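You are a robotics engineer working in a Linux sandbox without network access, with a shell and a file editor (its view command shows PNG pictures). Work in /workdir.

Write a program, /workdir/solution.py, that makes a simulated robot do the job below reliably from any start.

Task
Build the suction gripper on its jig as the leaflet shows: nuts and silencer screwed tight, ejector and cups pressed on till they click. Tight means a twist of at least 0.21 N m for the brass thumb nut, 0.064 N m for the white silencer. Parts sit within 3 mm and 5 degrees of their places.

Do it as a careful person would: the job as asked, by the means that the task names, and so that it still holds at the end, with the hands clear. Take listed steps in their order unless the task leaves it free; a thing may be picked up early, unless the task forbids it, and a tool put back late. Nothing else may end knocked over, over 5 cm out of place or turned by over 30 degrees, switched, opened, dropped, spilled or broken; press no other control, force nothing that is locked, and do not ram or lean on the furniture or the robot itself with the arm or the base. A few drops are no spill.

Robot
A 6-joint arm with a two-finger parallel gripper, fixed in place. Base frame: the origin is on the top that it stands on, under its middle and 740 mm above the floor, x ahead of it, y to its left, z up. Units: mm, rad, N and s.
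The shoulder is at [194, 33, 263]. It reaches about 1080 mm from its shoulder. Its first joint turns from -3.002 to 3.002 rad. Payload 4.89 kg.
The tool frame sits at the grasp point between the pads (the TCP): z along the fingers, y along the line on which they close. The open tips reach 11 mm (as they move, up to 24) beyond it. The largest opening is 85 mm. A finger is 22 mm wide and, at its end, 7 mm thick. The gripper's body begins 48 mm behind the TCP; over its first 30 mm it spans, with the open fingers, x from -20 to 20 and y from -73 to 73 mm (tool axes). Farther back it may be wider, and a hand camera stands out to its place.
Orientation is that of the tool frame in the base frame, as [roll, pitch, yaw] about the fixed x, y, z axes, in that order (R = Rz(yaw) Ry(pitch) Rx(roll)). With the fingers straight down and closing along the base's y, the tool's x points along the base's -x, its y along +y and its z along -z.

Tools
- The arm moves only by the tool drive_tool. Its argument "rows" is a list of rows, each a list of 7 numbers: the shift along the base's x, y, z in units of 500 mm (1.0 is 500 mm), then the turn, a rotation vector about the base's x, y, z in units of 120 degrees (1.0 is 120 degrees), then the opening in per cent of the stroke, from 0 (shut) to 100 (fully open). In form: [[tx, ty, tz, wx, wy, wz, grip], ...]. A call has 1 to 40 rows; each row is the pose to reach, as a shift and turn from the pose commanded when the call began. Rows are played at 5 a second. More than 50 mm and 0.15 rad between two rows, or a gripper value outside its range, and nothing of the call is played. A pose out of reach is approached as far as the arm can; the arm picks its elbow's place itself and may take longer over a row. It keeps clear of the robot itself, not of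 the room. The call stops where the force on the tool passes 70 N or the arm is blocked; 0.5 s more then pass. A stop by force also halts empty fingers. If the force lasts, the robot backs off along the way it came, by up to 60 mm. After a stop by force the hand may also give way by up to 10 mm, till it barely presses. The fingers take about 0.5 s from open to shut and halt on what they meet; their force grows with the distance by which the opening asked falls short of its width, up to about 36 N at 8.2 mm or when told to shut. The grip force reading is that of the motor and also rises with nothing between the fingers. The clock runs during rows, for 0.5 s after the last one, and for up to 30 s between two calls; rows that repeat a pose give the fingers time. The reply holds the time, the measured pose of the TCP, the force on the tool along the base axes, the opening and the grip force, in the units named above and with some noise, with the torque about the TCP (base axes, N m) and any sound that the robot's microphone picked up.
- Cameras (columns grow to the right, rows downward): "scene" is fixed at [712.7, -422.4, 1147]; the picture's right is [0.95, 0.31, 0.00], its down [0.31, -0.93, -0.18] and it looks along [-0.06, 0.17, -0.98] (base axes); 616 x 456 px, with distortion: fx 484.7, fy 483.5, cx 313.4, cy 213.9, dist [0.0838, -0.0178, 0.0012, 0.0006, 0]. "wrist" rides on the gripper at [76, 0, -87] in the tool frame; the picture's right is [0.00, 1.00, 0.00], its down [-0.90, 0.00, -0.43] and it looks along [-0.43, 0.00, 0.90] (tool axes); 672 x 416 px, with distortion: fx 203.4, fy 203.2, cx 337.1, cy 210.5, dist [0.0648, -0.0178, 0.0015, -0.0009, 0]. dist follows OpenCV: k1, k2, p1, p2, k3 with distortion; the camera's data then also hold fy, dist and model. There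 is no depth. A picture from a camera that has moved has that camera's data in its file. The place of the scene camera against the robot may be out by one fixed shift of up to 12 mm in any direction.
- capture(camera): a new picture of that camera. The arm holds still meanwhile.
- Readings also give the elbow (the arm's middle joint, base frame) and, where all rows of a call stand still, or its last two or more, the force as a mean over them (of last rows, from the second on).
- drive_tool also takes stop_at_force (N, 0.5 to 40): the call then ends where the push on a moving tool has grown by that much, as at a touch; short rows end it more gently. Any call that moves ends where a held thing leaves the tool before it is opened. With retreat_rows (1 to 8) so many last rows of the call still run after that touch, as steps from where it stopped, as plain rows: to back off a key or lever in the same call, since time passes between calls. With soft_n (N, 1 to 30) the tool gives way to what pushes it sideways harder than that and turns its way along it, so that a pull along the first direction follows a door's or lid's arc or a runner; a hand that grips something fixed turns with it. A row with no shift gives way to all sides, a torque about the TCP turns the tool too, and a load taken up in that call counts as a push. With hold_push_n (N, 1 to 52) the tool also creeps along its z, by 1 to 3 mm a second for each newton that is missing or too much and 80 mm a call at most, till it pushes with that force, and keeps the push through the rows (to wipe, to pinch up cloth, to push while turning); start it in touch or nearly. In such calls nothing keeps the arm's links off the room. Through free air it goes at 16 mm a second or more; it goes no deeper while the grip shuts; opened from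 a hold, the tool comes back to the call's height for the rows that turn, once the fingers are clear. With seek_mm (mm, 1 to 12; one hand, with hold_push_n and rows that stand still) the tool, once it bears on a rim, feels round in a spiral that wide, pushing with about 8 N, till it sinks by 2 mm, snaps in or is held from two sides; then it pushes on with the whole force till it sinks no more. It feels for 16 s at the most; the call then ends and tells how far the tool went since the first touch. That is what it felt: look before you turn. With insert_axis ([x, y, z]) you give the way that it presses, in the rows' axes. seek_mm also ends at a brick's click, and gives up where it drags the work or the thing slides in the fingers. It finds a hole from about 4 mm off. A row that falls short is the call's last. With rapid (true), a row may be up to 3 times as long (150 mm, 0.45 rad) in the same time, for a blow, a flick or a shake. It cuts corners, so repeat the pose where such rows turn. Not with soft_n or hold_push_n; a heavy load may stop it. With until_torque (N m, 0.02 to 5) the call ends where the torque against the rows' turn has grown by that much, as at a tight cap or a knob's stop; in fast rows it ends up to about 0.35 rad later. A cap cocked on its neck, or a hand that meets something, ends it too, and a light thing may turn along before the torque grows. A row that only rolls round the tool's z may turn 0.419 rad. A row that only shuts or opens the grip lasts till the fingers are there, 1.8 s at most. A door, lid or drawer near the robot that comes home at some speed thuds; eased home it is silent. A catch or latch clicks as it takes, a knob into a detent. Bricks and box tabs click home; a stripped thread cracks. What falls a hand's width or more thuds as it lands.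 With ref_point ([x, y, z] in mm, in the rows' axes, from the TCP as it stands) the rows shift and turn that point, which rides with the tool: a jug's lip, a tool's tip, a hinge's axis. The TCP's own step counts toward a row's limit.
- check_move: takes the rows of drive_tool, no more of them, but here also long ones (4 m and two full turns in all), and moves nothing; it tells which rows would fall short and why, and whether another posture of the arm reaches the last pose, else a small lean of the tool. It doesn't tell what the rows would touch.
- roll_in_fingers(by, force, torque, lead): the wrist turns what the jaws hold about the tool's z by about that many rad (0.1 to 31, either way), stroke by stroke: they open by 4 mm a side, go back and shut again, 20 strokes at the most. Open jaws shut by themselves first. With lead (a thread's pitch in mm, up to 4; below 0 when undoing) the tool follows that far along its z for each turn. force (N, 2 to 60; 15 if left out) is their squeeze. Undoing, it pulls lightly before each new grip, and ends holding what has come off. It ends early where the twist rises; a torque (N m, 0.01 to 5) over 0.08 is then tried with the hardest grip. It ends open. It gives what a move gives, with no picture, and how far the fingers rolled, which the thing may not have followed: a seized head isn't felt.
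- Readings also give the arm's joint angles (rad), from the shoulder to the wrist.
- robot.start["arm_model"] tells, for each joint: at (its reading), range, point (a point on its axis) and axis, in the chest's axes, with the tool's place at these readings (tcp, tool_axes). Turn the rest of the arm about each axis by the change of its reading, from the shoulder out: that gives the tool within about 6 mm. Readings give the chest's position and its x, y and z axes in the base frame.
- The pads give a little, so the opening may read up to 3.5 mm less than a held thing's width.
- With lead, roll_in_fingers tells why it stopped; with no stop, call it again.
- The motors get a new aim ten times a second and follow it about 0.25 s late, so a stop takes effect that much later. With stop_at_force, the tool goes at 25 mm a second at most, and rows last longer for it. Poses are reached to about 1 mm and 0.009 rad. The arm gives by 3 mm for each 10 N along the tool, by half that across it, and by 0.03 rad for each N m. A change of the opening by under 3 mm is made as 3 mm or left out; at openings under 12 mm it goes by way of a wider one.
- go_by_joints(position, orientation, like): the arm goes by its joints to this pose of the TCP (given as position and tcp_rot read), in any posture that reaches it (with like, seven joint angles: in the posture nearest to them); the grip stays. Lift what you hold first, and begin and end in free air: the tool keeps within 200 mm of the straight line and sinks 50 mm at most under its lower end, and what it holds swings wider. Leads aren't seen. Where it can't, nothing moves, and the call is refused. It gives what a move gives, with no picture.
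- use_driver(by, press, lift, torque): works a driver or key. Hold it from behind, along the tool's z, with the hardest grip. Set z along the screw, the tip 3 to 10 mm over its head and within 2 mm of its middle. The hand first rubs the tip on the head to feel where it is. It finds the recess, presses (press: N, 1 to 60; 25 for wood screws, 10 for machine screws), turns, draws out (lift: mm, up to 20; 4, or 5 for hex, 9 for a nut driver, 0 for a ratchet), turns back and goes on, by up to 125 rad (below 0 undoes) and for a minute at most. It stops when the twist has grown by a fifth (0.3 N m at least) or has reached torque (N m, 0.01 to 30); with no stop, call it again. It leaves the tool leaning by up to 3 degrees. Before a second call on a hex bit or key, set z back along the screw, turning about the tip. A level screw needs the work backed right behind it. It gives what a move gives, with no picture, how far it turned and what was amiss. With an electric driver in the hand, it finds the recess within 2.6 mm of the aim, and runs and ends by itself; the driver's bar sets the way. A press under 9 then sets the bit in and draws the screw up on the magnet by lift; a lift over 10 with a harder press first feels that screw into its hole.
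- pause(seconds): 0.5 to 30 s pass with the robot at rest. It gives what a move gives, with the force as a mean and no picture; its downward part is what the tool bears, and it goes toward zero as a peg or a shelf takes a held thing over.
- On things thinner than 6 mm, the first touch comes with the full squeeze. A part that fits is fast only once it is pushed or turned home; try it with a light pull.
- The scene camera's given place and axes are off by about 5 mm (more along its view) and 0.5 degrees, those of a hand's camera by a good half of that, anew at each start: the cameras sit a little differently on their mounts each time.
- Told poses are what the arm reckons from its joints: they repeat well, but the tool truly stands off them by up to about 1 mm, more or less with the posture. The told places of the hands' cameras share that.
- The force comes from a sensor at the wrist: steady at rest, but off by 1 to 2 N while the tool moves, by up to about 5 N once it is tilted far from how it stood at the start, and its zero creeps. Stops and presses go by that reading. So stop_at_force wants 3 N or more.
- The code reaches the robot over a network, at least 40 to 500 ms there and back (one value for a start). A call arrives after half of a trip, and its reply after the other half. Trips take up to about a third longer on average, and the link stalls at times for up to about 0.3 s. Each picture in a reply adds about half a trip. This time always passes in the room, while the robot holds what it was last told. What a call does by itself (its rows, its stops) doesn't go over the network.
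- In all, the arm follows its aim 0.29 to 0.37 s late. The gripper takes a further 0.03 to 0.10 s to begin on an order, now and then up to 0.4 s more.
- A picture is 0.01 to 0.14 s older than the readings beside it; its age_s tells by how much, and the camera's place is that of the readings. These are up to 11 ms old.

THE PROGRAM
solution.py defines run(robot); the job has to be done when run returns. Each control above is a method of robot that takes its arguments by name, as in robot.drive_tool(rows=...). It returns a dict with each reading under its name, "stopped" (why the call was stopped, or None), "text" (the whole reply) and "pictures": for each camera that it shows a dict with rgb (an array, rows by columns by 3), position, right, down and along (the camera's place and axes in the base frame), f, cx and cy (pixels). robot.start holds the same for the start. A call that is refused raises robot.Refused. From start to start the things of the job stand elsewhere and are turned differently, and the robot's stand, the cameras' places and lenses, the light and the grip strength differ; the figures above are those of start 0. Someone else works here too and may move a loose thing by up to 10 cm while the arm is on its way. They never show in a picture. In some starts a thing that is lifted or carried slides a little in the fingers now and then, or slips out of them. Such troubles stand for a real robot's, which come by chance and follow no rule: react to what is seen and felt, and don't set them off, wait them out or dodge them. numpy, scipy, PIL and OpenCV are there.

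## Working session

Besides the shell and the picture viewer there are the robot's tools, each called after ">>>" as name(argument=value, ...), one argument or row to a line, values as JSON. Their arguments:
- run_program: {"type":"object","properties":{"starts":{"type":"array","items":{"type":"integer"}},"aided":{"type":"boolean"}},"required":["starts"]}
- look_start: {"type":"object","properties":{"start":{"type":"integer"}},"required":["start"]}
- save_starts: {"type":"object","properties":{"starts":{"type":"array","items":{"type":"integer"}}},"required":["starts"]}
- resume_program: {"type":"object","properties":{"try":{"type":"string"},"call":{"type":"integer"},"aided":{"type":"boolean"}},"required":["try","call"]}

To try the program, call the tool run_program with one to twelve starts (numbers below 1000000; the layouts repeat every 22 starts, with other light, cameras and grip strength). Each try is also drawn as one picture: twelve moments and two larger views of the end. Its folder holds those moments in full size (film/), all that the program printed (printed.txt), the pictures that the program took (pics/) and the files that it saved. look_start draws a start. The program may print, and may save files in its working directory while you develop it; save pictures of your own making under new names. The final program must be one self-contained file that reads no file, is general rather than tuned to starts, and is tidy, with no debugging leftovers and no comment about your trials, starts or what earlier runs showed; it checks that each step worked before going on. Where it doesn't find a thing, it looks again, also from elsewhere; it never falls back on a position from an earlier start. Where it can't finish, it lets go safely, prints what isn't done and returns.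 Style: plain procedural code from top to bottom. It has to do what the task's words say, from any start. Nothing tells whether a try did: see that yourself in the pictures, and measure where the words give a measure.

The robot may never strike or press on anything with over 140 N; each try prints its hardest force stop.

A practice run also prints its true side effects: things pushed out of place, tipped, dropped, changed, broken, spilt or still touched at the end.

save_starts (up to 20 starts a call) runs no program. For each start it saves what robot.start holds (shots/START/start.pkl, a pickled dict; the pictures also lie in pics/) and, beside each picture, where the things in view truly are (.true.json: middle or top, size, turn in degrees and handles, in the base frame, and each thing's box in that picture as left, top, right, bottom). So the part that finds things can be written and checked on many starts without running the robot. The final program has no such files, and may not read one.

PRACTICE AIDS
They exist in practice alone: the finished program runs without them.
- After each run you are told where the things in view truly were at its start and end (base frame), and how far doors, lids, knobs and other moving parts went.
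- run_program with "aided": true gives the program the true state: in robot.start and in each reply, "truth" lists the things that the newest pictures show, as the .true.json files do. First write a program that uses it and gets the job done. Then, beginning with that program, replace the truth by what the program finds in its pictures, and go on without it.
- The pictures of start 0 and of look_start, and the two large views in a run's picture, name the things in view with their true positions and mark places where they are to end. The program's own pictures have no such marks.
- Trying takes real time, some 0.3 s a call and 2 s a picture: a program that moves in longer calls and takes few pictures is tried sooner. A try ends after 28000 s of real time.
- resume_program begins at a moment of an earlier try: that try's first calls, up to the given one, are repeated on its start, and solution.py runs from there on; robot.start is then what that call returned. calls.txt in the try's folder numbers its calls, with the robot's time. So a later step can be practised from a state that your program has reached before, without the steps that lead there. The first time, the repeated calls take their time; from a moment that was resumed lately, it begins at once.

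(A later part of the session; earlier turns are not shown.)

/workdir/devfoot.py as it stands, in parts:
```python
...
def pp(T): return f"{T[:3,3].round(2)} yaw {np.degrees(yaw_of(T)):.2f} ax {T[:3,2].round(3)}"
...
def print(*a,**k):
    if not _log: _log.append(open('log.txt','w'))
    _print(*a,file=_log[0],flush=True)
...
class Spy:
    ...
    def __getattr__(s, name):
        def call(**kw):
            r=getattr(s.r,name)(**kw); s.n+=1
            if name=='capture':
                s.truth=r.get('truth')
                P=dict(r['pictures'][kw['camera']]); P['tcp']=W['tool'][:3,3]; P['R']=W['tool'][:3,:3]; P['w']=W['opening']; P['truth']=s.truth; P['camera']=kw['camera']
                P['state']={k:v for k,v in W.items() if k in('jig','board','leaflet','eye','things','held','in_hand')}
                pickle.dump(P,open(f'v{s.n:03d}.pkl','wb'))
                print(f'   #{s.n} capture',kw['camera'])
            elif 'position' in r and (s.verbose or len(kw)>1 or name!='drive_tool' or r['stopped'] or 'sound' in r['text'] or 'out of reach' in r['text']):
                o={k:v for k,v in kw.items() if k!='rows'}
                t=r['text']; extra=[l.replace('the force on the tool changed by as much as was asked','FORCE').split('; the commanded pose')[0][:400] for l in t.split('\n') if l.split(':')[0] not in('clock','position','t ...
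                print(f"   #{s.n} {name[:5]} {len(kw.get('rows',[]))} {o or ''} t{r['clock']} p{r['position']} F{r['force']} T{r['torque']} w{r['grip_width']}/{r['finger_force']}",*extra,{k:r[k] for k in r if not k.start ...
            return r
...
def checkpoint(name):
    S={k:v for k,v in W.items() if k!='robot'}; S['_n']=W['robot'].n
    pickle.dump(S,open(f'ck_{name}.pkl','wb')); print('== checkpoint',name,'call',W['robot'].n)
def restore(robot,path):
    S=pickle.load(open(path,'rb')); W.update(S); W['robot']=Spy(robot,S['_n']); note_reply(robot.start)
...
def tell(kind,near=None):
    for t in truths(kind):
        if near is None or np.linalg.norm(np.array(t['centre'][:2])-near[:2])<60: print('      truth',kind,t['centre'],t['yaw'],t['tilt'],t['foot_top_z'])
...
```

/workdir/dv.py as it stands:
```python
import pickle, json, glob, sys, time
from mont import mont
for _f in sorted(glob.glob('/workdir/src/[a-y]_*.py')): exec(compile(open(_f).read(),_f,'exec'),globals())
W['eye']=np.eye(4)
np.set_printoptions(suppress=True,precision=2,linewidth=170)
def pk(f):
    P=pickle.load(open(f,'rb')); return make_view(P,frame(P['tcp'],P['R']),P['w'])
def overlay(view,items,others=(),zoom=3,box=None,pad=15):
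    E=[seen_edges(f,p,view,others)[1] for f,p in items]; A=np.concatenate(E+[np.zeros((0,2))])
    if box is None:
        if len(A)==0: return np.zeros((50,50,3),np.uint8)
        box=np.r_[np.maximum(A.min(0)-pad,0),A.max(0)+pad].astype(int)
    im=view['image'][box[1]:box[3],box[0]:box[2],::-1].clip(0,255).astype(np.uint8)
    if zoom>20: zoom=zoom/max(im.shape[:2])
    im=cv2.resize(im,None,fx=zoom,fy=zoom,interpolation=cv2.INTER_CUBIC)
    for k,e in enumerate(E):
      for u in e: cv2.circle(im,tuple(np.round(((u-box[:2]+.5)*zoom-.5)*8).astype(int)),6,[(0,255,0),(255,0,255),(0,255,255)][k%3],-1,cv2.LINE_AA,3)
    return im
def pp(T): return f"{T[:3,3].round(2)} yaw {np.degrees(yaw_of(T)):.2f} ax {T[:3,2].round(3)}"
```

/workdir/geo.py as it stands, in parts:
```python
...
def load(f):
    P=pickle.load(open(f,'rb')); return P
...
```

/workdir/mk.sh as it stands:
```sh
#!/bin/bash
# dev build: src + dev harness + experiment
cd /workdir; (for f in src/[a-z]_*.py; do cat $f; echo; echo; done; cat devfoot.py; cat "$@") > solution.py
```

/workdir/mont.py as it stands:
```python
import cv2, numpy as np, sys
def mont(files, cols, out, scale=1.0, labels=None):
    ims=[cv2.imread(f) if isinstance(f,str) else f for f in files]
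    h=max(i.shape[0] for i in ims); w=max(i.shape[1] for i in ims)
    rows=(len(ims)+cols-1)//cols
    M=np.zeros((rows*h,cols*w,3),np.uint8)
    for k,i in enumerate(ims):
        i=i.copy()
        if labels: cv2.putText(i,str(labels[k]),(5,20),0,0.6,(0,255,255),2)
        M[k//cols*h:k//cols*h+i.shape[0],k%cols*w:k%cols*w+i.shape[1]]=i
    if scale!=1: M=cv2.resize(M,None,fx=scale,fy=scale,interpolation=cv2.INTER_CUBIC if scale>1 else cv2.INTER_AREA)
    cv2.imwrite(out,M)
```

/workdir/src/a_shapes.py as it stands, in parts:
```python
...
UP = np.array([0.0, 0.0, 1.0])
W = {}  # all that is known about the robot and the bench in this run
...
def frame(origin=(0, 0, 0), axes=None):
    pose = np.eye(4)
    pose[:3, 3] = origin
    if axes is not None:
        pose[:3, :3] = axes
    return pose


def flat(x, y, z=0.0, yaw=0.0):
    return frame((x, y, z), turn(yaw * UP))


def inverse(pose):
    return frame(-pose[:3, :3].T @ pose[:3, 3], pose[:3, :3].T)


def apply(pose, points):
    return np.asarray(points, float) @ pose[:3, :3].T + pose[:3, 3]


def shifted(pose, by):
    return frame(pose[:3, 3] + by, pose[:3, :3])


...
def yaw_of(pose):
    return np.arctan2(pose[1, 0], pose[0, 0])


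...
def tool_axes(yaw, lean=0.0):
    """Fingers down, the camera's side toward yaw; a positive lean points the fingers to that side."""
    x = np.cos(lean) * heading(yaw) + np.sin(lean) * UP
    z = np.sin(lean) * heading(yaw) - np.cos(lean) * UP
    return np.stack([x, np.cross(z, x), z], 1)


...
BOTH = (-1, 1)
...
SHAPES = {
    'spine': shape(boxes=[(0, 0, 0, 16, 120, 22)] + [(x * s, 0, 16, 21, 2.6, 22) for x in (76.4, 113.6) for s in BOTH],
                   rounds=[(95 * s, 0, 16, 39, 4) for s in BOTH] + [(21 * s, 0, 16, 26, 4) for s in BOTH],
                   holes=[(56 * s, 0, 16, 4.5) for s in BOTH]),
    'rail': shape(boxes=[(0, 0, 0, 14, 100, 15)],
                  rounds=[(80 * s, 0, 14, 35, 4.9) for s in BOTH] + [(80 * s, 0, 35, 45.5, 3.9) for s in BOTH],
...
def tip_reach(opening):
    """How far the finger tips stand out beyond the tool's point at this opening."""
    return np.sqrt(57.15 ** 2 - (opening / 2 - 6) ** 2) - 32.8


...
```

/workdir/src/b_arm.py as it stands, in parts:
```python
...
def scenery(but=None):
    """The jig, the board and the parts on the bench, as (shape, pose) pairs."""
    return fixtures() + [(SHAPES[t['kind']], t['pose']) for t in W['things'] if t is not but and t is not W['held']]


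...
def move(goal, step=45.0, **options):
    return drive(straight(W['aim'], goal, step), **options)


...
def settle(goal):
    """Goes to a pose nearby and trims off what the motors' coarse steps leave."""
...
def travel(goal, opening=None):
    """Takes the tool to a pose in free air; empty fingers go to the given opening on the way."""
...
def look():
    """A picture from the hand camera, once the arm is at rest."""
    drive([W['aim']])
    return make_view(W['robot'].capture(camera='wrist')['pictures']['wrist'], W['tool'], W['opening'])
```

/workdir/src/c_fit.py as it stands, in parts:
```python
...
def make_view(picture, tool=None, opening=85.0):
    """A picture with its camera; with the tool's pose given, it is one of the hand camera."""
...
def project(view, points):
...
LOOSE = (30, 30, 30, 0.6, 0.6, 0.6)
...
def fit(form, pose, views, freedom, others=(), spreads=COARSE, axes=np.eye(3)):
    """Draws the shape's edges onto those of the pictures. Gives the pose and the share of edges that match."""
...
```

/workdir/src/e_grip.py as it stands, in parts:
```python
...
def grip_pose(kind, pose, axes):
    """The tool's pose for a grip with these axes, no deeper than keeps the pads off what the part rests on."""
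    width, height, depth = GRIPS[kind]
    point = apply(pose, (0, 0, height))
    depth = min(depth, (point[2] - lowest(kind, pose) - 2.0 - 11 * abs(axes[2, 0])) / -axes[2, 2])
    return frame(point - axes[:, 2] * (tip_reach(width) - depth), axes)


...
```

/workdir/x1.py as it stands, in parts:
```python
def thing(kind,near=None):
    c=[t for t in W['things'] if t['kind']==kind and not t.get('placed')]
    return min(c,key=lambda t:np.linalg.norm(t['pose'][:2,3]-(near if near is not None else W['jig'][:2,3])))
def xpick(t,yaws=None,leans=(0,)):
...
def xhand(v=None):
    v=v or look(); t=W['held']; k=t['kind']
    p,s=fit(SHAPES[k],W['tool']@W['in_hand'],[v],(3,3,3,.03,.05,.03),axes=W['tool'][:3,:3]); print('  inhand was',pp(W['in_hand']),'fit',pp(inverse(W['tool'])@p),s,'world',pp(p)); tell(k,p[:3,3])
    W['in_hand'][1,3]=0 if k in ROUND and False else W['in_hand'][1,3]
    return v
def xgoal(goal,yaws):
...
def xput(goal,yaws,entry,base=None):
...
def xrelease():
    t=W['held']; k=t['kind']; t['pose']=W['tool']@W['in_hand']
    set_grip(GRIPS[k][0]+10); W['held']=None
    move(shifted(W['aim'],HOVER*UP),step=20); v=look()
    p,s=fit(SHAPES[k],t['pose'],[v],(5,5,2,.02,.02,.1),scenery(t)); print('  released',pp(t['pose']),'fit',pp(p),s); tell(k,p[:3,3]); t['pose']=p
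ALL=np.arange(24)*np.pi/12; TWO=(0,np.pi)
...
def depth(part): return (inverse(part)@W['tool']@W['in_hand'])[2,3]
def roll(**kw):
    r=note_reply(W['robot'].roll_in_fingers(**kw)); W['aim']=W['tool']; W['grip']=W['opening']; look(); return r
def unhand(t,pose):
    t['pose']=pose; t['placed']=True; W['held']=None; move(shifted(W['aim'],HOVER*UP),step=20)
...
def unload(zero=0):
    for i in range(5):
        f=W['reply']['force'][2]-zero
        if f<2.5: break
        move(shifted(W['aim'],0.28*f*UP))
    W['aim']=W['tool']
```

>>> resume_program(
  try="016_start11",
  call=195,
  aided=true,
)

```text
start 11: the program ran to its end; ended at 477 s after 31 calls; force stops 0; side effects: none; picture: runs/018_start11/film.png
truly, at the start (base frame, mm): gripper spine middle [395.0, -554.0, 20.0], turned 169.0 degrees; black cup rail middle [299.0, -235.0, 23.0], turned -168.0 degrees; yellow buffer sleeve middle [882.0, -475.0, 19.0], turned -155.0 degrees; yellow buffer sleeve middle [780.0, -303.0, 19.0], turned 92.0 degrees; black cup rail middle [200.0, -324.0, 23.0], turned -2.0 degrees; yellow buffer sleeve middle [569.0, -509.0, 11.0], turned 154.0 degrees; yellow buffer sleeve middle [834.0, -437.0, 19.0], turned 10.0 degrees; brass thumb nut middle [431.0, -303.0, 18.0], turned -37.0 degrees; blue suction cup middle [894.0, -157.0, 17.0], turned -2.0 degrees; blue suction cup middle [787.0, -531.0, 17.0], turned -78.0 degrees; brass thumb nut middle [440.0, -405.0, 18.0], turned -115.0 degrees; blue suction cup middle [700.0, -413.0, 25.0], turned 133.0 degrees; blue suction cup middle [680.0, -237.0, 17.0], turned 150.0 degrees; red vacuum ejector middle [92.0, -354.0, 13.0], turned -4.0 degrees; white silencer middle [582.0, -415.0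, 21.0], turned -144.0 degrees; leaflet middle [621.0, -93.0, 133.0], turned 0.0 degrees
truly, at the end (base frame, mm): gripper spine middle [500.0, -360.0, 60.0], turned -180.0 degrees; black cup rail middle [595.0, -360.0, 79.0], turned -180.0 degrees; yellow buffer sleeve middle [882.0, -475.0, 19.0], turned -155.0 degrees; yellow buffer sleeve middle [780.0, -303.0, 19.0], turned 92.0 degrees; black cup rail middle [405.0, -360.0, 79.0], turned 0.0 degrees; yellow buffer sleeve middle [569.0, -509.0, 11.0], turned 154.0 degrees; yellow buffer sleeve middle [834.0, -437.0, 19.0], turned 10.0 degrees; brass thumb nut middle [341.0, -540.0, 8.0], turned -65.0 degrees; blue suction cup middle [894.0, -157.0, 17.0], turned -2.0 degrees; blue suction cup middle [787.0, -531.0, 17.0], turned -78.0 degrees; brass thumb nut middle [405.0, -360.0, 78.0], turned -131.0 degrees; blue suction cup middle [700.0, -413.0, 25.0], turned 133.0 degrees; blue suction cup middle [680.0, -237.0, 17.0], turned 150.0 degrees; red vacuum ejector middle [500.0, -360.0, 70.0], turned 0.0 degrees; white silencer middle [500.0, -360.0, 95.0], turned 139.0 degrees; leaflet middle [621.0, -93.0, 133.0], turned 0.0 degrees
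```

```bash
cd /workdir && cut -c1-330 $(ls -d runs/*/ | tail -1)log.txt
```

```text
   #201 capture wrist
  released [ 499.84 -360.4    55.97] yaw 0.75 ax [0.01 0.   1.  ] fit [ 500.7  -360.04   56.21] yaw 1.35 ax [-0.  0.  1.] 0.9139615935458663
      truth ejector [500.0, -360.0, 69.0] 1.0 0 [56.0, 82.0]
[ 506.36 -558.93   26.99] yaw 120.17 ax [-0.35  0.6  -0.72] [-1.08  1.37  0.41  1.    1.59 -0.02]
   #204 capture wrist
[ 488.06 -527.44   11.24] yaw -150.54 ax [ 0.5  -0.86 -0.01] [ 487.79 -527.43   11.2 ] yaw -148.45 ax [ 0.53 -0.85 -0.01] 0.5173417729435162
      truth silencer [497.0, -541.0, 11.0] -149.0 90 [-3.0, 25.0]
   #207 drive 3 {'stop_at_force': 5} t438.9 p[506.9, -558.8, 26.9] F[1.1, -0.8, 1.0] T[-0.05, 0.07, 0.05] w36.3/0.1 
   #208 drive 3  t440.5 p[506.9, -558.8, 26.8] F[0.8, -0.8, 0.8] T[-0.05, 0.05, 0.03] w21.6/43.1 
   #211 capture wrist
  inhand was [15.66  0.5  36.7 ] yaw -139.40 ax [-0.73  0.   -0.69] fit [15.66  0.51 36.14] yaw -141.24 ax [-0.67 -0.01 -0.74] 0.602521957742651 world [ 488.21 -527.35   61.51] yaw -142.03 ax [ 0.52 -0.85  0.07]
      truth silencer [496.0, -541.0, 61.0] -150.0 90 [47.0, 75.0]
== checkpoint sil_held call 211
  goal score 4.103073739309803
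PUT silencer [ 500.65 -360.04   74.21] yaw -88.65 ax [-0.  0.  1.]
   #214 capture wrist
  inhand was [15.33  0.21 36.86] yaw -140.97 ax [-0.68 -0.01 -0.73] fit [14.3   0.72 37.43] yaw -140.57 ax [-0.69 -0.03 -0.73] 0.7566177326146594 world [ 502.01 -360.14  112.82] yaw -88.89 ax [-0.01 -0.01  1.  ]
      truth silencer [501.0, -360.0, 129.0] 138.0 3 [111.0, 146.0]
  base [ 500.7  -360.04   56.21] yaw 1.35 ax [-0.  0.  1.] -> [ 500.67 -361.16   56.17] yaw 1.45 ax [-0.  0.  1.] 0.8454488800324667
  off [ 0.23  0.1  12.17] yaw 0.29 ax [-0. -0.  1.]
   #217 drive 4 {'stop_at_force': 5} t452.1 p[493.4, -348.9, 119.5] F[-3.4, 1.2, 1.1] T[-0.04, -0.36, 0.21] w21.2/43.3 stopped in row 4: FORCE 
  end [-0.27  0.2   7.97] yaw 0.29 ax [-0. -0.  1.]
== checkpoint sil_on call 217
   #218 drive 3 {'hold_push_n': 5, 'seek_mm': 3} t469.5 p[493.2, -351.1, 117.4] F[-3.6, 1.5, 4.3] T[-0.23, -0.43, 0.23] w21.2/42.8 the tool went since the first touch: [-0.3, -1.8, -2.4] heard: pop {'heard': 'pop'}
  seek end [1.86 0.91 6.04] yaw 1.00 ax [-0.   -0.02  1.  ]
   #219 drive 1  t470.4 p[493.0, -351.1, 117.9] F[-3.2, 1.3, 4.4] T[-0.19, -0.37, 0.19] w21.2/42.6 
   #220 drive 1  t471.4 p[493.1, -351.2, 118.2] F[-2.6, 0.8, 1.6] T[-0.12, -0.33, 0.16] w21.2/42.5 
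   #221 drive 1  t472.3 p[493.0, -351.1, 118.2] F[-3.0, 0.7, 1.1] T[-0.11, -0.38, 0.2] w21.2/42.6 
   #222 capture wrist
      truth silencer [501.0, -363.0, 97.0] 138.0 5 [79.0, 115.0]
   #223 drive 3  t474.0 p[493.0, -351.0, 117.8] F[-2.9, 1.1, -0.2] T[-0.09, -0.36, 0.17] w31.9/0.1 
   #224 drive 3  t475.4 p[493.0, -351.0, 167.8] F[-2.7, 1.7, -0.4] T[-0.15, -0.34, 0.12] w31.9/0.1 
   #225 drive 1  t476.5 p[493.1, -351.0, 168.1] F[-2.8, 1.3, -0.4] T[-0.12, -0.35, 0.14] w31.9/0.1 
   #226 capture wrist
  released [ 501.24 -362.83   80.94] yaw -87.67 ax [-0.02 -0.    1.  ] fit [ 500.65 -361.54   78.65] yaw -87.69 ax [-0.01 -0.    1.  ] 0.6738773590454988
      truth silencer [500.0, -360.0, 95.0] 139.0 0 [78.0, 112.0]
== checkpoint sil_stands call 226
```

```bash
cd /workdir && cat >> dv.py <<'E'
def pks(f):
    P=pickle.load(open(f,'rb')); W.update(P['state']); v=make_view(P,frame(P['tcp'],P['R']),P['w']) if P['camera']=='wrist' else make_view(P); v['truth']=P['truth']; v['raw']=np.asarray(P['rgb']); return v
def crop(v,point,half=45,zoom=4):
    u=np.round(project(v,np.array(point,float))).astype(int); im=cv2.copyMakeBorder(v['raw'][...,::-1].copy(),200,200,200,200,0)
    return cv2.resize(im[u[1]+200-half:u[1]+200+half,u[0]+200-half:u[0]+200+half],None,fx=zoom,fy=zoom,interpolation=cv2.INTER_CUBIC)
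E
cat > t3.py <<'E'
from dv import *
ims=[]
for n in (204,211,214,222,226):
    v=pks(f'runs/018_start11/v{n}.pkl'); c=[t['centre'] for t in v['truth'] if 'sil' in t['name']][0]
    ims.append(crop(v,c,55,4))
ims.append(cv2.resize(v['raw'][...,::-1],(440,272)))
mont(ims,3,'v/a.png')
E
python3 t3.py
```

```text
(no output)
```

View /workdir/v/a.png

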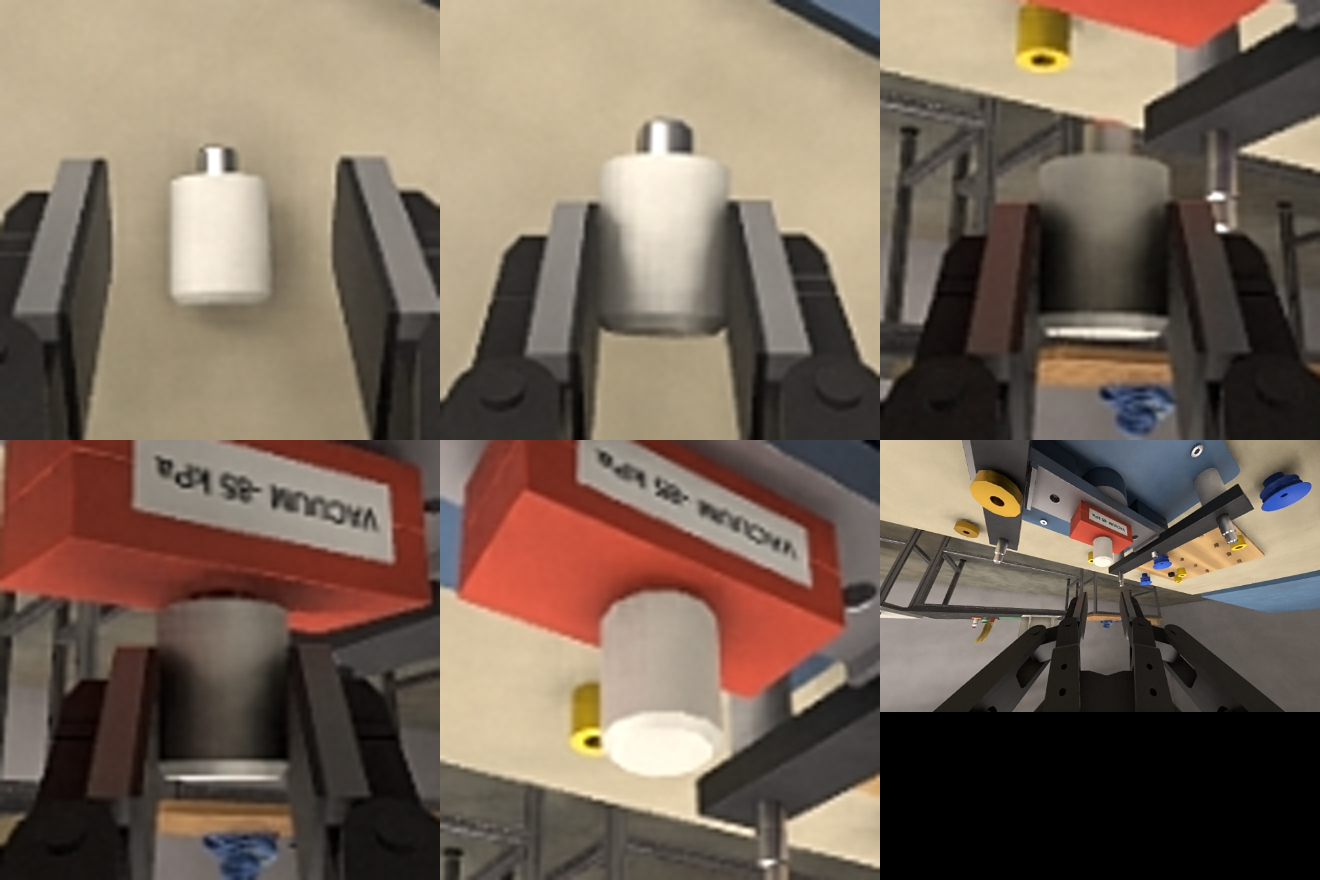

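```bash
cd /workdir && cat > x5.py <<'E'
def run(robot):
    restore(robot,'/workdir/runs/018_start11/ck_sil_stands.pkl'); W['robot'].verbose=False
    ej=[t for t in W['things'] if t['kind']=='ejector'][0]; t=thing('silencer')
    g=frame(apply(ej['pose'],(0,0,26+tip_reach(36))),tool_axes(yaw_of(ej['pose'])+np.pi/2))
    travel(shifted(g,50*UP),36); v=look(); tell('ejector'); p,s=fit(SHAPES['ejector'],ej['pose'],[v],LOOSE,scenery(ej)); print(pp(p),s)
    t['pose'],s=fit(SHAPES['silencer'],ej['pose']@flat(0,0,22),[v],(3,3,3,.002,.002,.002)); print(pp(t['pose']),s)
    settle(shifted(g,5*UP)); move(shifted(g,-3*UP),step=3,stop_at_force=4); W['robot'].verbose=True
    for i in range(4): move(shifted(W['aim'],-3*UP))
    unload(); W['robot'].verbose=False; move(shifted(W['aim'],50*UP)); look(); tell('ejector'); tell('silencer')
    g=grip_pose('silencer',t['pose'],g[:3,:3]); settle(shifted(g,20*UP)); move(g,step=5,stop_at_force=5); checkpoint('sil_regrip')
    W['robot'].verbose=True
    for i in range(3):
        r=roll(by=25,lead=0.9,torque=0.1); tell('silencer'); tell('ejector')
        if r['stopped']: break
    checkpoint('sil_tight')
    for tq in (0.08,0.1,0.13,0.16,0.2,0.25,0.3,0.4,0.5):
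        roll(by=3,lead=.9,torque=tq); tell('silencer')
E
sed -i "s/or 'sound' in r\['text'\]/or 'heard' in r['text']/; s/'strokes','the tool went'/'strokes','heard','the tool went'/" devfoot.py; ./mk.sh x1.py x5.py
```

```text
(no output)
```

>>> resume_program(
  try="018_start11",
  call=226,
  aided=true,
)

```text
start 11: the program ran to its end; ended at 702 s after 50 calls; force stops 0; side effects: none; picture: runs/019_start11/film.png
truly, at the start (base frame, mm): gripper spine middle [395.0, -554.0, 20.0], turned 169.0 degrees; black cup rail middle [299.0, -235.0, 23.0], turned -168.0 degrees; yellow buffer sleeve middle [882.0, -475.0, 19.0], turned -155.0 degrees; yellow buffer sleeve middle [780.0, -303.0, 19.0], turned 92.0 degrees; black cup rail middle [200.0, -324.0, 23.0], turned -2.0 degrees; yellow buffer sleeve middle [569.0, -509.0, 11.0], turned 154.0 degrees; yellow buffer sleeve middle [834.0, -437.0, 19.0], turned 10.0 degrees; brass thumb nut middle [431.0, -303.0, 18.0], turned -37.0 degrees; blue suction cup middle [894.0, -157.0, 17.0], turned -2.0 degrees; blue suction cup middle [787.0, -531.0, 17.0], turned -78.0 degrees; brass thumb nut middle [440.0, -405.0, 18.0], turned -115.0 degrees; blue suction cup middle [700.0, -413.0, 25.0], turned 133.0 degrees; blue suction cup middle [680.0, -237.0, 17.0], turned 150.0 degrees; red vacuum ejector middle [92.0, -354.0, 13.0], turned -4.0 degrees; white silencer middle [582.0, -415.0, 21.0], turned -144.0 degrees; leaflet middle [621.0, -93.0, 133.0], turned 0.0 degrees
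truly, at the end (base frame, mm): gripper spine middle [500.0, -360.0, 60.0], turned 180.0 degrees; black cup rail middle [595.0, -360.0, 79.0], turned 180.0 degrees; yellow buffer sleeve middle [882.0, -475.0, 19.0], turned -155.0 degrees; yellow buffer sleeve middle [780.0, -303.0, 19.0], turned 92.0 degrees; black cup rail middle [404.0, -359.0, 79.0], turned -1.0 degrees; yellow buffer sleeve middle [569.0, -509.0, 11.0], turned 154.0 degrees; yellow buffer sleeve middle [834.0, -437.0, 19.0], turned 10.0 degrees; brass thumb nut middle [341.0, -540.0, 8.0], turned -65.0 degrees; blue suction cup middle [894.0, -157.0, 17.0], turned -2.0 degrees; blue suction cup middle [787.0, -531.0, 17.0], turned -78.0 degrees; brass thumb nut middle [405.0, -359.0, 78.0], turned -131.0 degrees; blue suction cup middle [700.0, -413.0, 25.0], turned 133.0 degrees; blue suction cup middle [680.0, -237.0, 17.0], turned 150.0 degrees; red vacuum ejector middle [500.0, -360.0, 69.0], turned 0.0 degrees; white silencer middle [500.0, -360.0, 91.0], turned 142.0 degrees; leaflet middle [621.0, -93.0, 133.0], turned 0.0 degrees
```

```bash
cd /workdir && cut -c1-330 $(ls -d runs/*/ | tail -1)log.txt | grep -v 'capture\|drive 1  t5\|drive 1  t6\|drive 1  t7'
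```

```text
      truth ejector [500.0, -360.0, 70.0] 0.0 0 [57.0, 83.0]
[ 500.06 -362.75   58.21] yaw 0.50 ax [0.01 0.13 0.99] 0.7231113535792811
[ 500.2  -361.48   78.11] yaw 1.35 ax [-0. -0.  1.] 0.6747904163999002
   #232 drive 3 {'stop_at_force': 4} t483.5 p[500.5, -359.7, 106.4] F[-0.8, -0.6, 0.7] T[0.05, -0.13, 0.01] w35.9/0.1 stopped in row 3: FORCE 
   #233 drive 1  t484.4 p[500.6, -359.8, 106.3] F[-1.6, 1.0, 7.6] T[0.06, -0.06, -0.01] w35.9/0.1 
   #234 drive 1  t485.4 p[500.8, -359.8, 106.1] F[-2.1, 2.6, 14.9] T[0.14, 0.07, -0.05] w36.3/2.0 
   #235 drive 1  t486.3 p[501.1, -359.8, 105.9] F[-3.3, 4.2, 21.8] T[0.2, 0.11, -0.09] w37.2/4.1 
   #236 drive 1  t488.1 p[501.9, -360.0, 105.1] F[-2.1, 3.4, 25.2] T[0.0, -0.01, 0.0] w34.4/3.6 heard: snap 
   #237 drive 1  t489.0 p[501.5, -360.0, 105.3] F[-0.4, -0.2, 9.6] T[-0.08, -0.14, 0.02] w33.6/0.1 
   #238 drive 1  t490.6 p[500.8, -359.7, 105.4] F[-0.5, -0.1, 0.8] T[-0.04, -0.09, 0.0] w36.3/0.1 stopped in row 1: the held thing left the tool 
      truth ejector [500.0, -360.0, 69.0] 0.0 0 [56.0, 82.0]
      truth silencer [500.0, -360.0, 94.0] 139.0 0 [77.0, 111.0]
   #243 drive 4 {'stop_at_force': 5} t495.4 p[499.9, -361.3, 115.0] F[-0.4, -0.2, -0.4] T[0.03, -0.05, 0.0] w35.9/0.1 
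== checkpoint sil_regrip call 243
   #244 roll_ 0 {'by': 25, 'lead': 0.9, 'torque': 0.1} t559.3 p[500.0, -359.9, 112.4] F[-0.6, -0.2, 0.1] T[0.03, -0.09, 0.0] w31.9/0.1 fingers rolled: 17.802 strokes: 7 
      truth silencer [500.0, -360.0, 91.0] -162.0 0 [74.0, 108.0]
      truth ejector [500.0, -360.0, 69.0] 0.0 0 [56.0, 82.0]
   #247 roll_ 0 {'by': 25, 'lead': 0.9, 'torque': 0.1} t583.1 p[499.9, -359.8, 112.3] F[-1.0, -0.5, -0.2] T[0.09, -0.14, -0.01] w31.9/0.0 fingers rolled: 0.663 strokes: 2 stopped: the twist at the wrist rose to the torque asked for 
      truth silencer [500.0, -360.0, 91.0] 143.0 0 [74.0, 108.0]
      truth ejector [500.0, -360.0, 69.0] 0.0 0 [56.0, 82.0]
== checkpoint sil_tight call 249
   #250 roll_ 0 {'by': 3, 'lead': 0.9, 'torque': 0.08} t595.7 p[499.8, -359.8, 112.4] F[-0.8, -0.1, 0.4] T[0.01, -0.13, 0.01] w31.9/0.1 fingers rolled: 0.017 strokes: 2 stopped: the twist at the wrist rose to the torque asked for 
      truth silencer [500.0, -360.0, 91.0] 141.0 0 [74.0, 108.0]
   #253 roll_ 0 {'by': 3, 'lead': 0.9, 'torque': 0.1} t608.9 p[499.9, -359.8, 112.5] F[-0.6, -0.6, -0.1] T[0.07, -0.1, 0.01] w32.3/0.1 fingers rolled: 0.087 strokes: 2 stopped: the twist at the wrist rose to the torque asked for 
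      truth silencer [500.0, -360.0, 91.0] 142.0 0 [74.0, 108.0]
   #256 roll_ 0 {'by': 3, 'lead': 0.9, 'torque': 0.13} t621.9 p[499.8, -359.8, 112.6] F[-0.4, -0.5, 0.1] T[0.07, -0.07, 0.0] w32.3/0.0 fingers rolled: 0.0 strokes: 2 stopped: the twist at the wrist rose to the torque asked for 
      truth silencer [500.0, -360.0, 91.0] 139.0 0 [74.0, 108.0]
   #259 roll_ 0 {'by': 3, 'lead': 0.9, 'torque': 0.16} t635.5 p[499.8, -359.7, 112.8] F[-0.4, -0.4, -0.4] T[0.03, -0.06, -0.01] w32.8/0.0 fingers rolled: 0.087 strokes: 2 stopped: the twist at the wrist rose to the torque asked for 
      truth silencer [500.0, -360.0, 91.0] 142.0 0 [74.0, 108.0]
   #262 roll_ 0 {'by': 3, 'lead': 0.9, 'torque': 0.2} t648.4 p[499.6, -359.9, 113.1] F[-0.3, 0.0, -0.6] T[0.0, -0.03, 0.02] w32.3/0.1 fingers rolled: 0.087 strokes: 2 stopped: the twist at the wrist rose to the torque asked for 
      truth silencer [500.0, -360.0, 91.0] 141.0 0 [74.0, 108.0]
   #265 roll_ 0 {'by': 3, 'lead': 0.9, 'torque': 0.25} t661.1 p[499.6, -359.7, 113.3] F[-0.1, 0.0, 0.1] T[0.0, 0.0, 0.0] w32.3/0.0 fingers rolled: 0.087 strokes: 2 stopped: the twist at the wrist rose to the torque asked for 
      truth silencer [500.0, -360.0, 91.0] 141.0 0 [74.0, 108.0]
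   #268 roll_ 0 {'by': 3, 'lead': 0.9, 'torque': 0.3} t674.0 p[499.7, -359.5, 113.4] F[-0.6, 0.1, -0.3] T[-0.02, -0.09, 0.02] w31.9/0.1 fingers rolled: 0.227 strokes: 2 stopped: the twist at the wrist rose to the torque asked for 
      truth silencer [500.0, -360.0, 91.0] 141.0 0 [74.0, 108.0]
   #271 roll_ 0 {'by': 3, 'lead': 0.9, 'torque': 0.4} t687.0 p[499.9, -359.1, 113.4] F[-0.4, 0.1, -0.1] T[-0.01, -0.05, 0.0] w32.3/0.0 fingers rolled: 0.087 strokes: 2 stopped: the twist at the wrist rose to the torque asked for 
      truth silencer [500.0, -360.0, 91.0] 142.0 0 [74.0, 108.0]
   #274 roll_ 0 {'by': 3, 'lead': 0.9, 'torque': 0.5} t700.7 p[500.1, -359.5, 113.8] F[-0.6, 0.2, -0.5] T[-0.03, -0.05, 0.0] w32.3/0.0 fingers rolled: 0.209 strokes: 2 stopped: the twist at the wrist rose to the torque asked for 
      truth silencer [500.0, -360.0, 91.0] 142.0 0 [74.0, 108.0]
```

```bash
cd /workdir && cat >> x1.py <<'E'
def taps(part,entry,offsets,force=3):
    tool=part@inverse(W['in_hand']); W['robot'].verbose=None
    for o in offsets:
        move(shifted(tool,np.r_[o,entry+3])); 
        r=move(shifted(W['aim'],-9*UP),step=1.5,stop_at_force=force); e=inverse(part)@W['tool']@W['in_hand']
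        print('tap',o,(part[:3,:3]@e[:3,3]).round(1),r['force'],bool(r['stopped']),r.get('heard',''))
        move(shifted(W['aim'],(entry+3-e[2,3])*UP),step=4)
E
sed -i "s/elif 'position' in r and (s.verbose or/elif 'position' in r and s.verbose is not None and (s.verbose or/" devfoot.py
cat > x5.py <<'E'
def run(robot):
    restore(robot,'/workdir/runs/018_start11/ck_sil_held.pkl'); W['robot'].verbose=False
    ej=[t for t in W['things'] if t['kind']=='ejector'][0]
    part=xgoal(flat(500.2,-360.2,74),ALL); travel(shifted(part@inverse(W['in_hand']),20*UP)); print(pp(W['tool']))
    v=xhand()
    taps(part,8,[(x,y) for y in (-1,0,1) for x in (-3,-2,-1,0,1,2)]+[(-1,-2),(-1,2),(-1,3),(-1,-3)])
    xhand()
E
./mk.sh x1.py x5.py
```

```text
(no output)
```

>>> resume_program(
  try="018_start11",
  call=211,
  aided=true,
)

```text
start 11: the program ran to its end; ended at 525 s after 71 calls; force stops 0; side effects: sg silencer is still touched; picture: runs/020_start11/film.png
truly, at the start (base frame, mm): gripper spine middle [395.0, -554.0, 20.0], turned 169.0 degrees; black cup rail middle [299.0, -235.0, 23.0], turned -168.0 degrees; yellow buffer sleeve middle [882.0, -475.0, 19.0], turned -155.0 degrees; yellow buffer sleeve middle [780.0, -303.0, 19.0], turned 92.0 degrees; black cup rail middle [200.0, -324.0, 23.0], turned -2.0 degrees; yellow buffer sleeve middle [569.0, -509.0, 11.0], turned 154.0 degrees; yellow buffer sleeve middle [834.0, -437.0, 19.0], turned 10.0 degrees; brass thumb nut middle [431.0, -303.0, 18.0], turned -37.0 degrees; blue suction cup middle [894.0, -157.0, 17.0], turned -2.0 degrees; blue suction cup middle [787.0, -531.0, 17.0], turned -78.0 degrees; brass thumb nut middle [440.0, -405.0, 18.0], turned -115.0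 degrees; blue suction cup middle [700.0, -413.0, 25.0], turned 133.0 degrees; blue suction cup middle [680.0, -237.0, 17.0], turned 150.0 degrees; red vacuum ejector middle [92.0, -354.0, 13.0], turned -4.0 degrees; white silencer middle [582.0, -415.0, 21.0], turned -144.0 degrees; leaflet middle [621.0, -93.0, 133.0], turned 0.0 degrees
truly, at the end (base frame, mm): gripper spine middle [500.0, -360.0, 60.0], turned 180.0 degrees; black cup rail middle [595.0, -359.0, 79.0], turned -180.0 degrees; yellow buffer sleeve middle [882.0, -475.0, 19.0], turned -155.0 degrees; yellow buffer sleeve middle [780.0, -303.0, 19.0], turned 92.0 degrees; black cup rail middle [405.0, -360.0, 79.0], turned 0.0 degrees; yellow buffer sleeve middle [569.0, -509.0, 11.0], turned 154.0 degrees; yellow buffer sleeve middle [834.0, -437.0, 19.0], turned 10.0 degrees; brass thumb nut middle [341.0, -540.0, 8.0], turned -65.0 degrees; blue suction cup middle [894.0, -157.0, 17.0], turned -2.0 degrees; blue suction cup middle [787.0, -531.0, 17.0], turned -78.0 degrees; brass thumb nut middle [405.0, -360.0, 78.0], turned -131.0 degrees; blue suction cup middle [700.0, -413.0, 25.0], turned 133.0 degrees; blue suction cup middle [680.0, -237.0, 17.0], turned 150.0 degrees; red vacuum ejector middle [500.0, -360.0, 69.0], turned 1.0 degrees; white silencer middle [500.0, -364.0, 101.0], turned 152.0 degrees; leaflet middle [621.0, -93.0, 133.0], turned 0.0 degrees
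```

```bash
cd /workdir && cut -c1-330 $(ls -d runs/*/ | tail -1)log.txt | grep -v 'capture'
```

```text
  goal score 3.8772955043774027
[ 490.4 -350.   132.7] yaw 136.31 ax [ 0.48 -0.48 -0.73]
  inhand was [15.33  0.21 36.86] yaw -140.97 ax [-0.68 -0.01 -0.73] fit [14.5   0.31 37.53] yaw -140.78 ax [-0.68 -0.02 -0.73] 0.7256379581921341 world [ 501.22 -360.56   94.99] yaw -74.89 ax [-0.01 -0.01  1.  ]
      truth silencer [501.0, -360.0, 111.0] 152.0 3 [93.0, 129.0]
tap (-3, -1) [-2.6 -0.5  8.9] [-2.2, 0.9, 1.4] True 
tap (-2, -1) [-1.7 -1.1  8.5] [-2.3, 1.0, 1.0] True 
tap (-1, -1) [-0.8 -0.7  8. ] [-2.2, 2.0, 0.5] True 
tap (0, -1) [-0.  -1.3  8.5] [-2.6, 1.8, 0.6] True 
tap (1, -1) [ 0.5 -0.9  8.4] [-2.6, 1.9, 1.2] True 
tap (2, -1) [ 2.5 -1.2  9.1] [-2.5, 0.9, 1.5] True 
tap (-3, 0) [-3.3 -0.1  9. ] [-2.5, 0.5, 1.5] True 
tap (-2, 0) [-2.3 -0.7  9. ] [-2.8, 0.5, 1.4] True 
tap (-1, 0) [-0.9  0.7  4.3] [-2.6, 1.7, 1.0] True 
tap (0, 0) [ 0.2 -0.4  8.4] [-3.5, 0.8, 1.0] True 
tap (1, 0) [ 1.6 -0.4  9.2] [-2.8, 1.3, 1.5] True 
tap (2, 0) [1.2 0.4 9. ] [-2.5, 0.7, 1.1] True 
tap (-3, 1) [-2.9  1.   9.1] [-2.4, 0.8, 1.1] True 
tap (-2, 1) [-1.3  0.9  5.1] [-3.7, 2.4, -0.1] True 
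tap (-1, 1) [-1.4  1.3  4.1] [-4.0, 2.7, 3.0] True 
tap (0, 1) [0.3 0.4 9. ] [-2.7, 1.0, 1.4] True 
tap (1, 1) [1.  1.3 9. ] [-2.3, 0.3, 1.0] True 
tap (2, 1) [2.  1.1 9. ] [-2.4, 0.7, 1.7] True 
tap (-1, -2) [-0.8 -2.3  9. ] [-2.3, 0.8, 1.6] True 
tap (-1, 2) [-1.5  1.4  4. ] [-2.6, 0.8, 3.0] True 
tap (-1, 3) [-0.7  3.4  8.9] [-2.5, 0.2, 1.1] True 
tap (-1, -3) [-1.2 -3.2  8.9] [-2.7, 0.8, 1.9] True 
  inhand was [15.33  0.21 36.86] yaw -140.97 ax [-0.68 -0.01 -0.73] fit [13.57  0.39 38.69] yaw -141.81 ax [-0.66 -0.01 -0.75] 0.7155727340249691 world [ 501.   -365.11   84.85] yaw -75.20 ax [-0.02  0.03  1.  ]
      truth silencer [500.0, -364.0, 101.0] 152.0 0 [84.0, 118.0]
```

```bash
cd /workdir && cat > x5.py <<'E'
def run(robot):
    restore(robot,'/workdir/runs/019_start11/ck_sil_tight.pkl'); W['robot'].verbose=False
    t=thing('silencer'); ej=[t for t in W['things'] if t['kind']=='ejector'][0]; unhand(t,ej['pose']@flat(0,0,18))
    rail=min([t for t in W['things'] if t['kind']=='rail'],key=lambda t:t['pose'][0,3])
    for s in BOTH:
        t=thing('sleeve'); xpick(t)
        part=xput(rail['pose']@flat(80*s,0,14),ALL,32,(SHAPES['rail'],rail['pose'])); xrelease(); t['placed']=True
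    checkpoint('sleeves')
    t=thing('cup'); W['robot'].verbose=True; xpick(t); W['robot'].verbose=False; checkpoint('cup_held')
    part=xput(rail['pose']@flat(80,0,36),ALL,10,(SHAPES['rail'],rail['pose'])); checkpoint('cup_on')
    W['robot'].verbose=True
    for i in range(12):
        r=move(shifted(W['aim'],-1.5*UP)); print('   depth',depth(part))
        if W['reply']['force'][2]>35 or r.get('heard'): break
    xhand(); unload(); xrelease(); t['placed']=True; checkpoint('cup_pressed')
    W['robot'].verbose=False
    t=thing('cup'); xpick(t); part=xgoal(rail['pose']@flat(-80,0,36),ALL); travel(shifted(part@inverse(W['in_hand']),40*UP)); xhand()
    taps(part,10,[(x,y) for y in (-1,0,1) for x in (-2,-1,0,1,2)]+[(0,-2),(0,2),(0,3),(0,-3),(3,0),(-3,0)])
E
./mk.sh x1.py x5.py
```

```text
(no output)
```

>>> resume_program(
  try="019_start11",
  call=249,
  aided=true,
)

```text
start 11: the program ran to its end; ended at 772 s after 154 calls; force stops 0; side effects: sg cup3 is still touched; picture: runs/021_start11/film.png
truly, at the start (base frame, mm): gripper spine middle [395.0, -554.0, 20.0], turned 169.0 degrees; black cup rail middle [299.0, -235.0, 23.0], turned -168.0 degrees; yellow buffer sleeve middle [882.0, -475.0, 19.0], turned -155.0 degrees; yellow buffer sleeve middle [780.0, -303.0, 19.0], turned 92.0 degrees; black cup rail middle [200.0, -324.0, 23.0], turned -2.0 degrees; yellow buffer sleeve middle [569.0, -509.0, 11.0], turned 154.0 degrees; yellow buffer sleeve middle [834.0, -437.0, 19.0], turned 10.0 degrees; brass thumb nut middle [431.0, -303.0, 18.0], turned -37.0 degrees; blue suction cup middle [894.0, -157.0, 17.0], turned -2.0 degrees; blue suction cup middle [787.0, -531.0, 17.0], turned -78.0 degrees; brass thumb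 nut middle [440.0, -405.0, 18.0], turned -115.0 degrees; blue suction cup middle [700.0, -413.0, 25.0], turned 133.0 degrees; blue suction cup middle [680.0, -237.0, 17.0], turned 150.0 degrees; red vacuum ejector middle [92.0, -354.0, 13.0], turned -4.0 degrees; white silencer middle [582.0, -415.0, 21.0], turned -144.0 degrees; leaflet middle [621.0, -93.0, 133.0], turned 0.0 degrees
truly, at the end (base frame, mm): gripper spine middle [500.0, -360.0, 60.0], turned -180.0 degrees; black cup rail middle [595.0, -359.0, 79.0], turned -180.0 degrees; yellow buffer sleeve middle [882.0, -475.0, 19.0], turned -155.0 degrees; yellow buffer sleeve middle [405.0, -280.0, 81.0], turned 76.0 degrees; black cup rail middle [405.0, -360.0, 79.0], turned 0.0 degrees; yellow buffer sleeve middle [404.0, -440.0, 81.0], turned 135.0 degrees; yellow buffer sleeve middle [834.0, -437.0, 19.0], turned 10.0 degrees; brass thumb nut middle [341.0, -540.0, 8.0], turned -65.0 degrees; blue suction cup middle [894.0, -157.0, 17.0], turned -2.0 degrees; blue suction cup middle [787.0, -531.0, 17.0], turned -78.0 degrees; brass thumb nut middle [405.0, -360.0, 78.0], turned -131.0 degrees; blue suction cup middle [405.0, -280.0, 109.0], turned 122.0 degrees; blue suction cup middle [403.0, -441.0, 124.0], turned 119.0 degrees; red vacuum ejector middle [500.0, -360.0, 69.0], turned 0.0 degrees; white silencer middle [500.0, -360.0, 91.0], turned 143.0 degrees; leaflet middle [621.0, -93.0, 133.0], turned 0.0 degrees
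```

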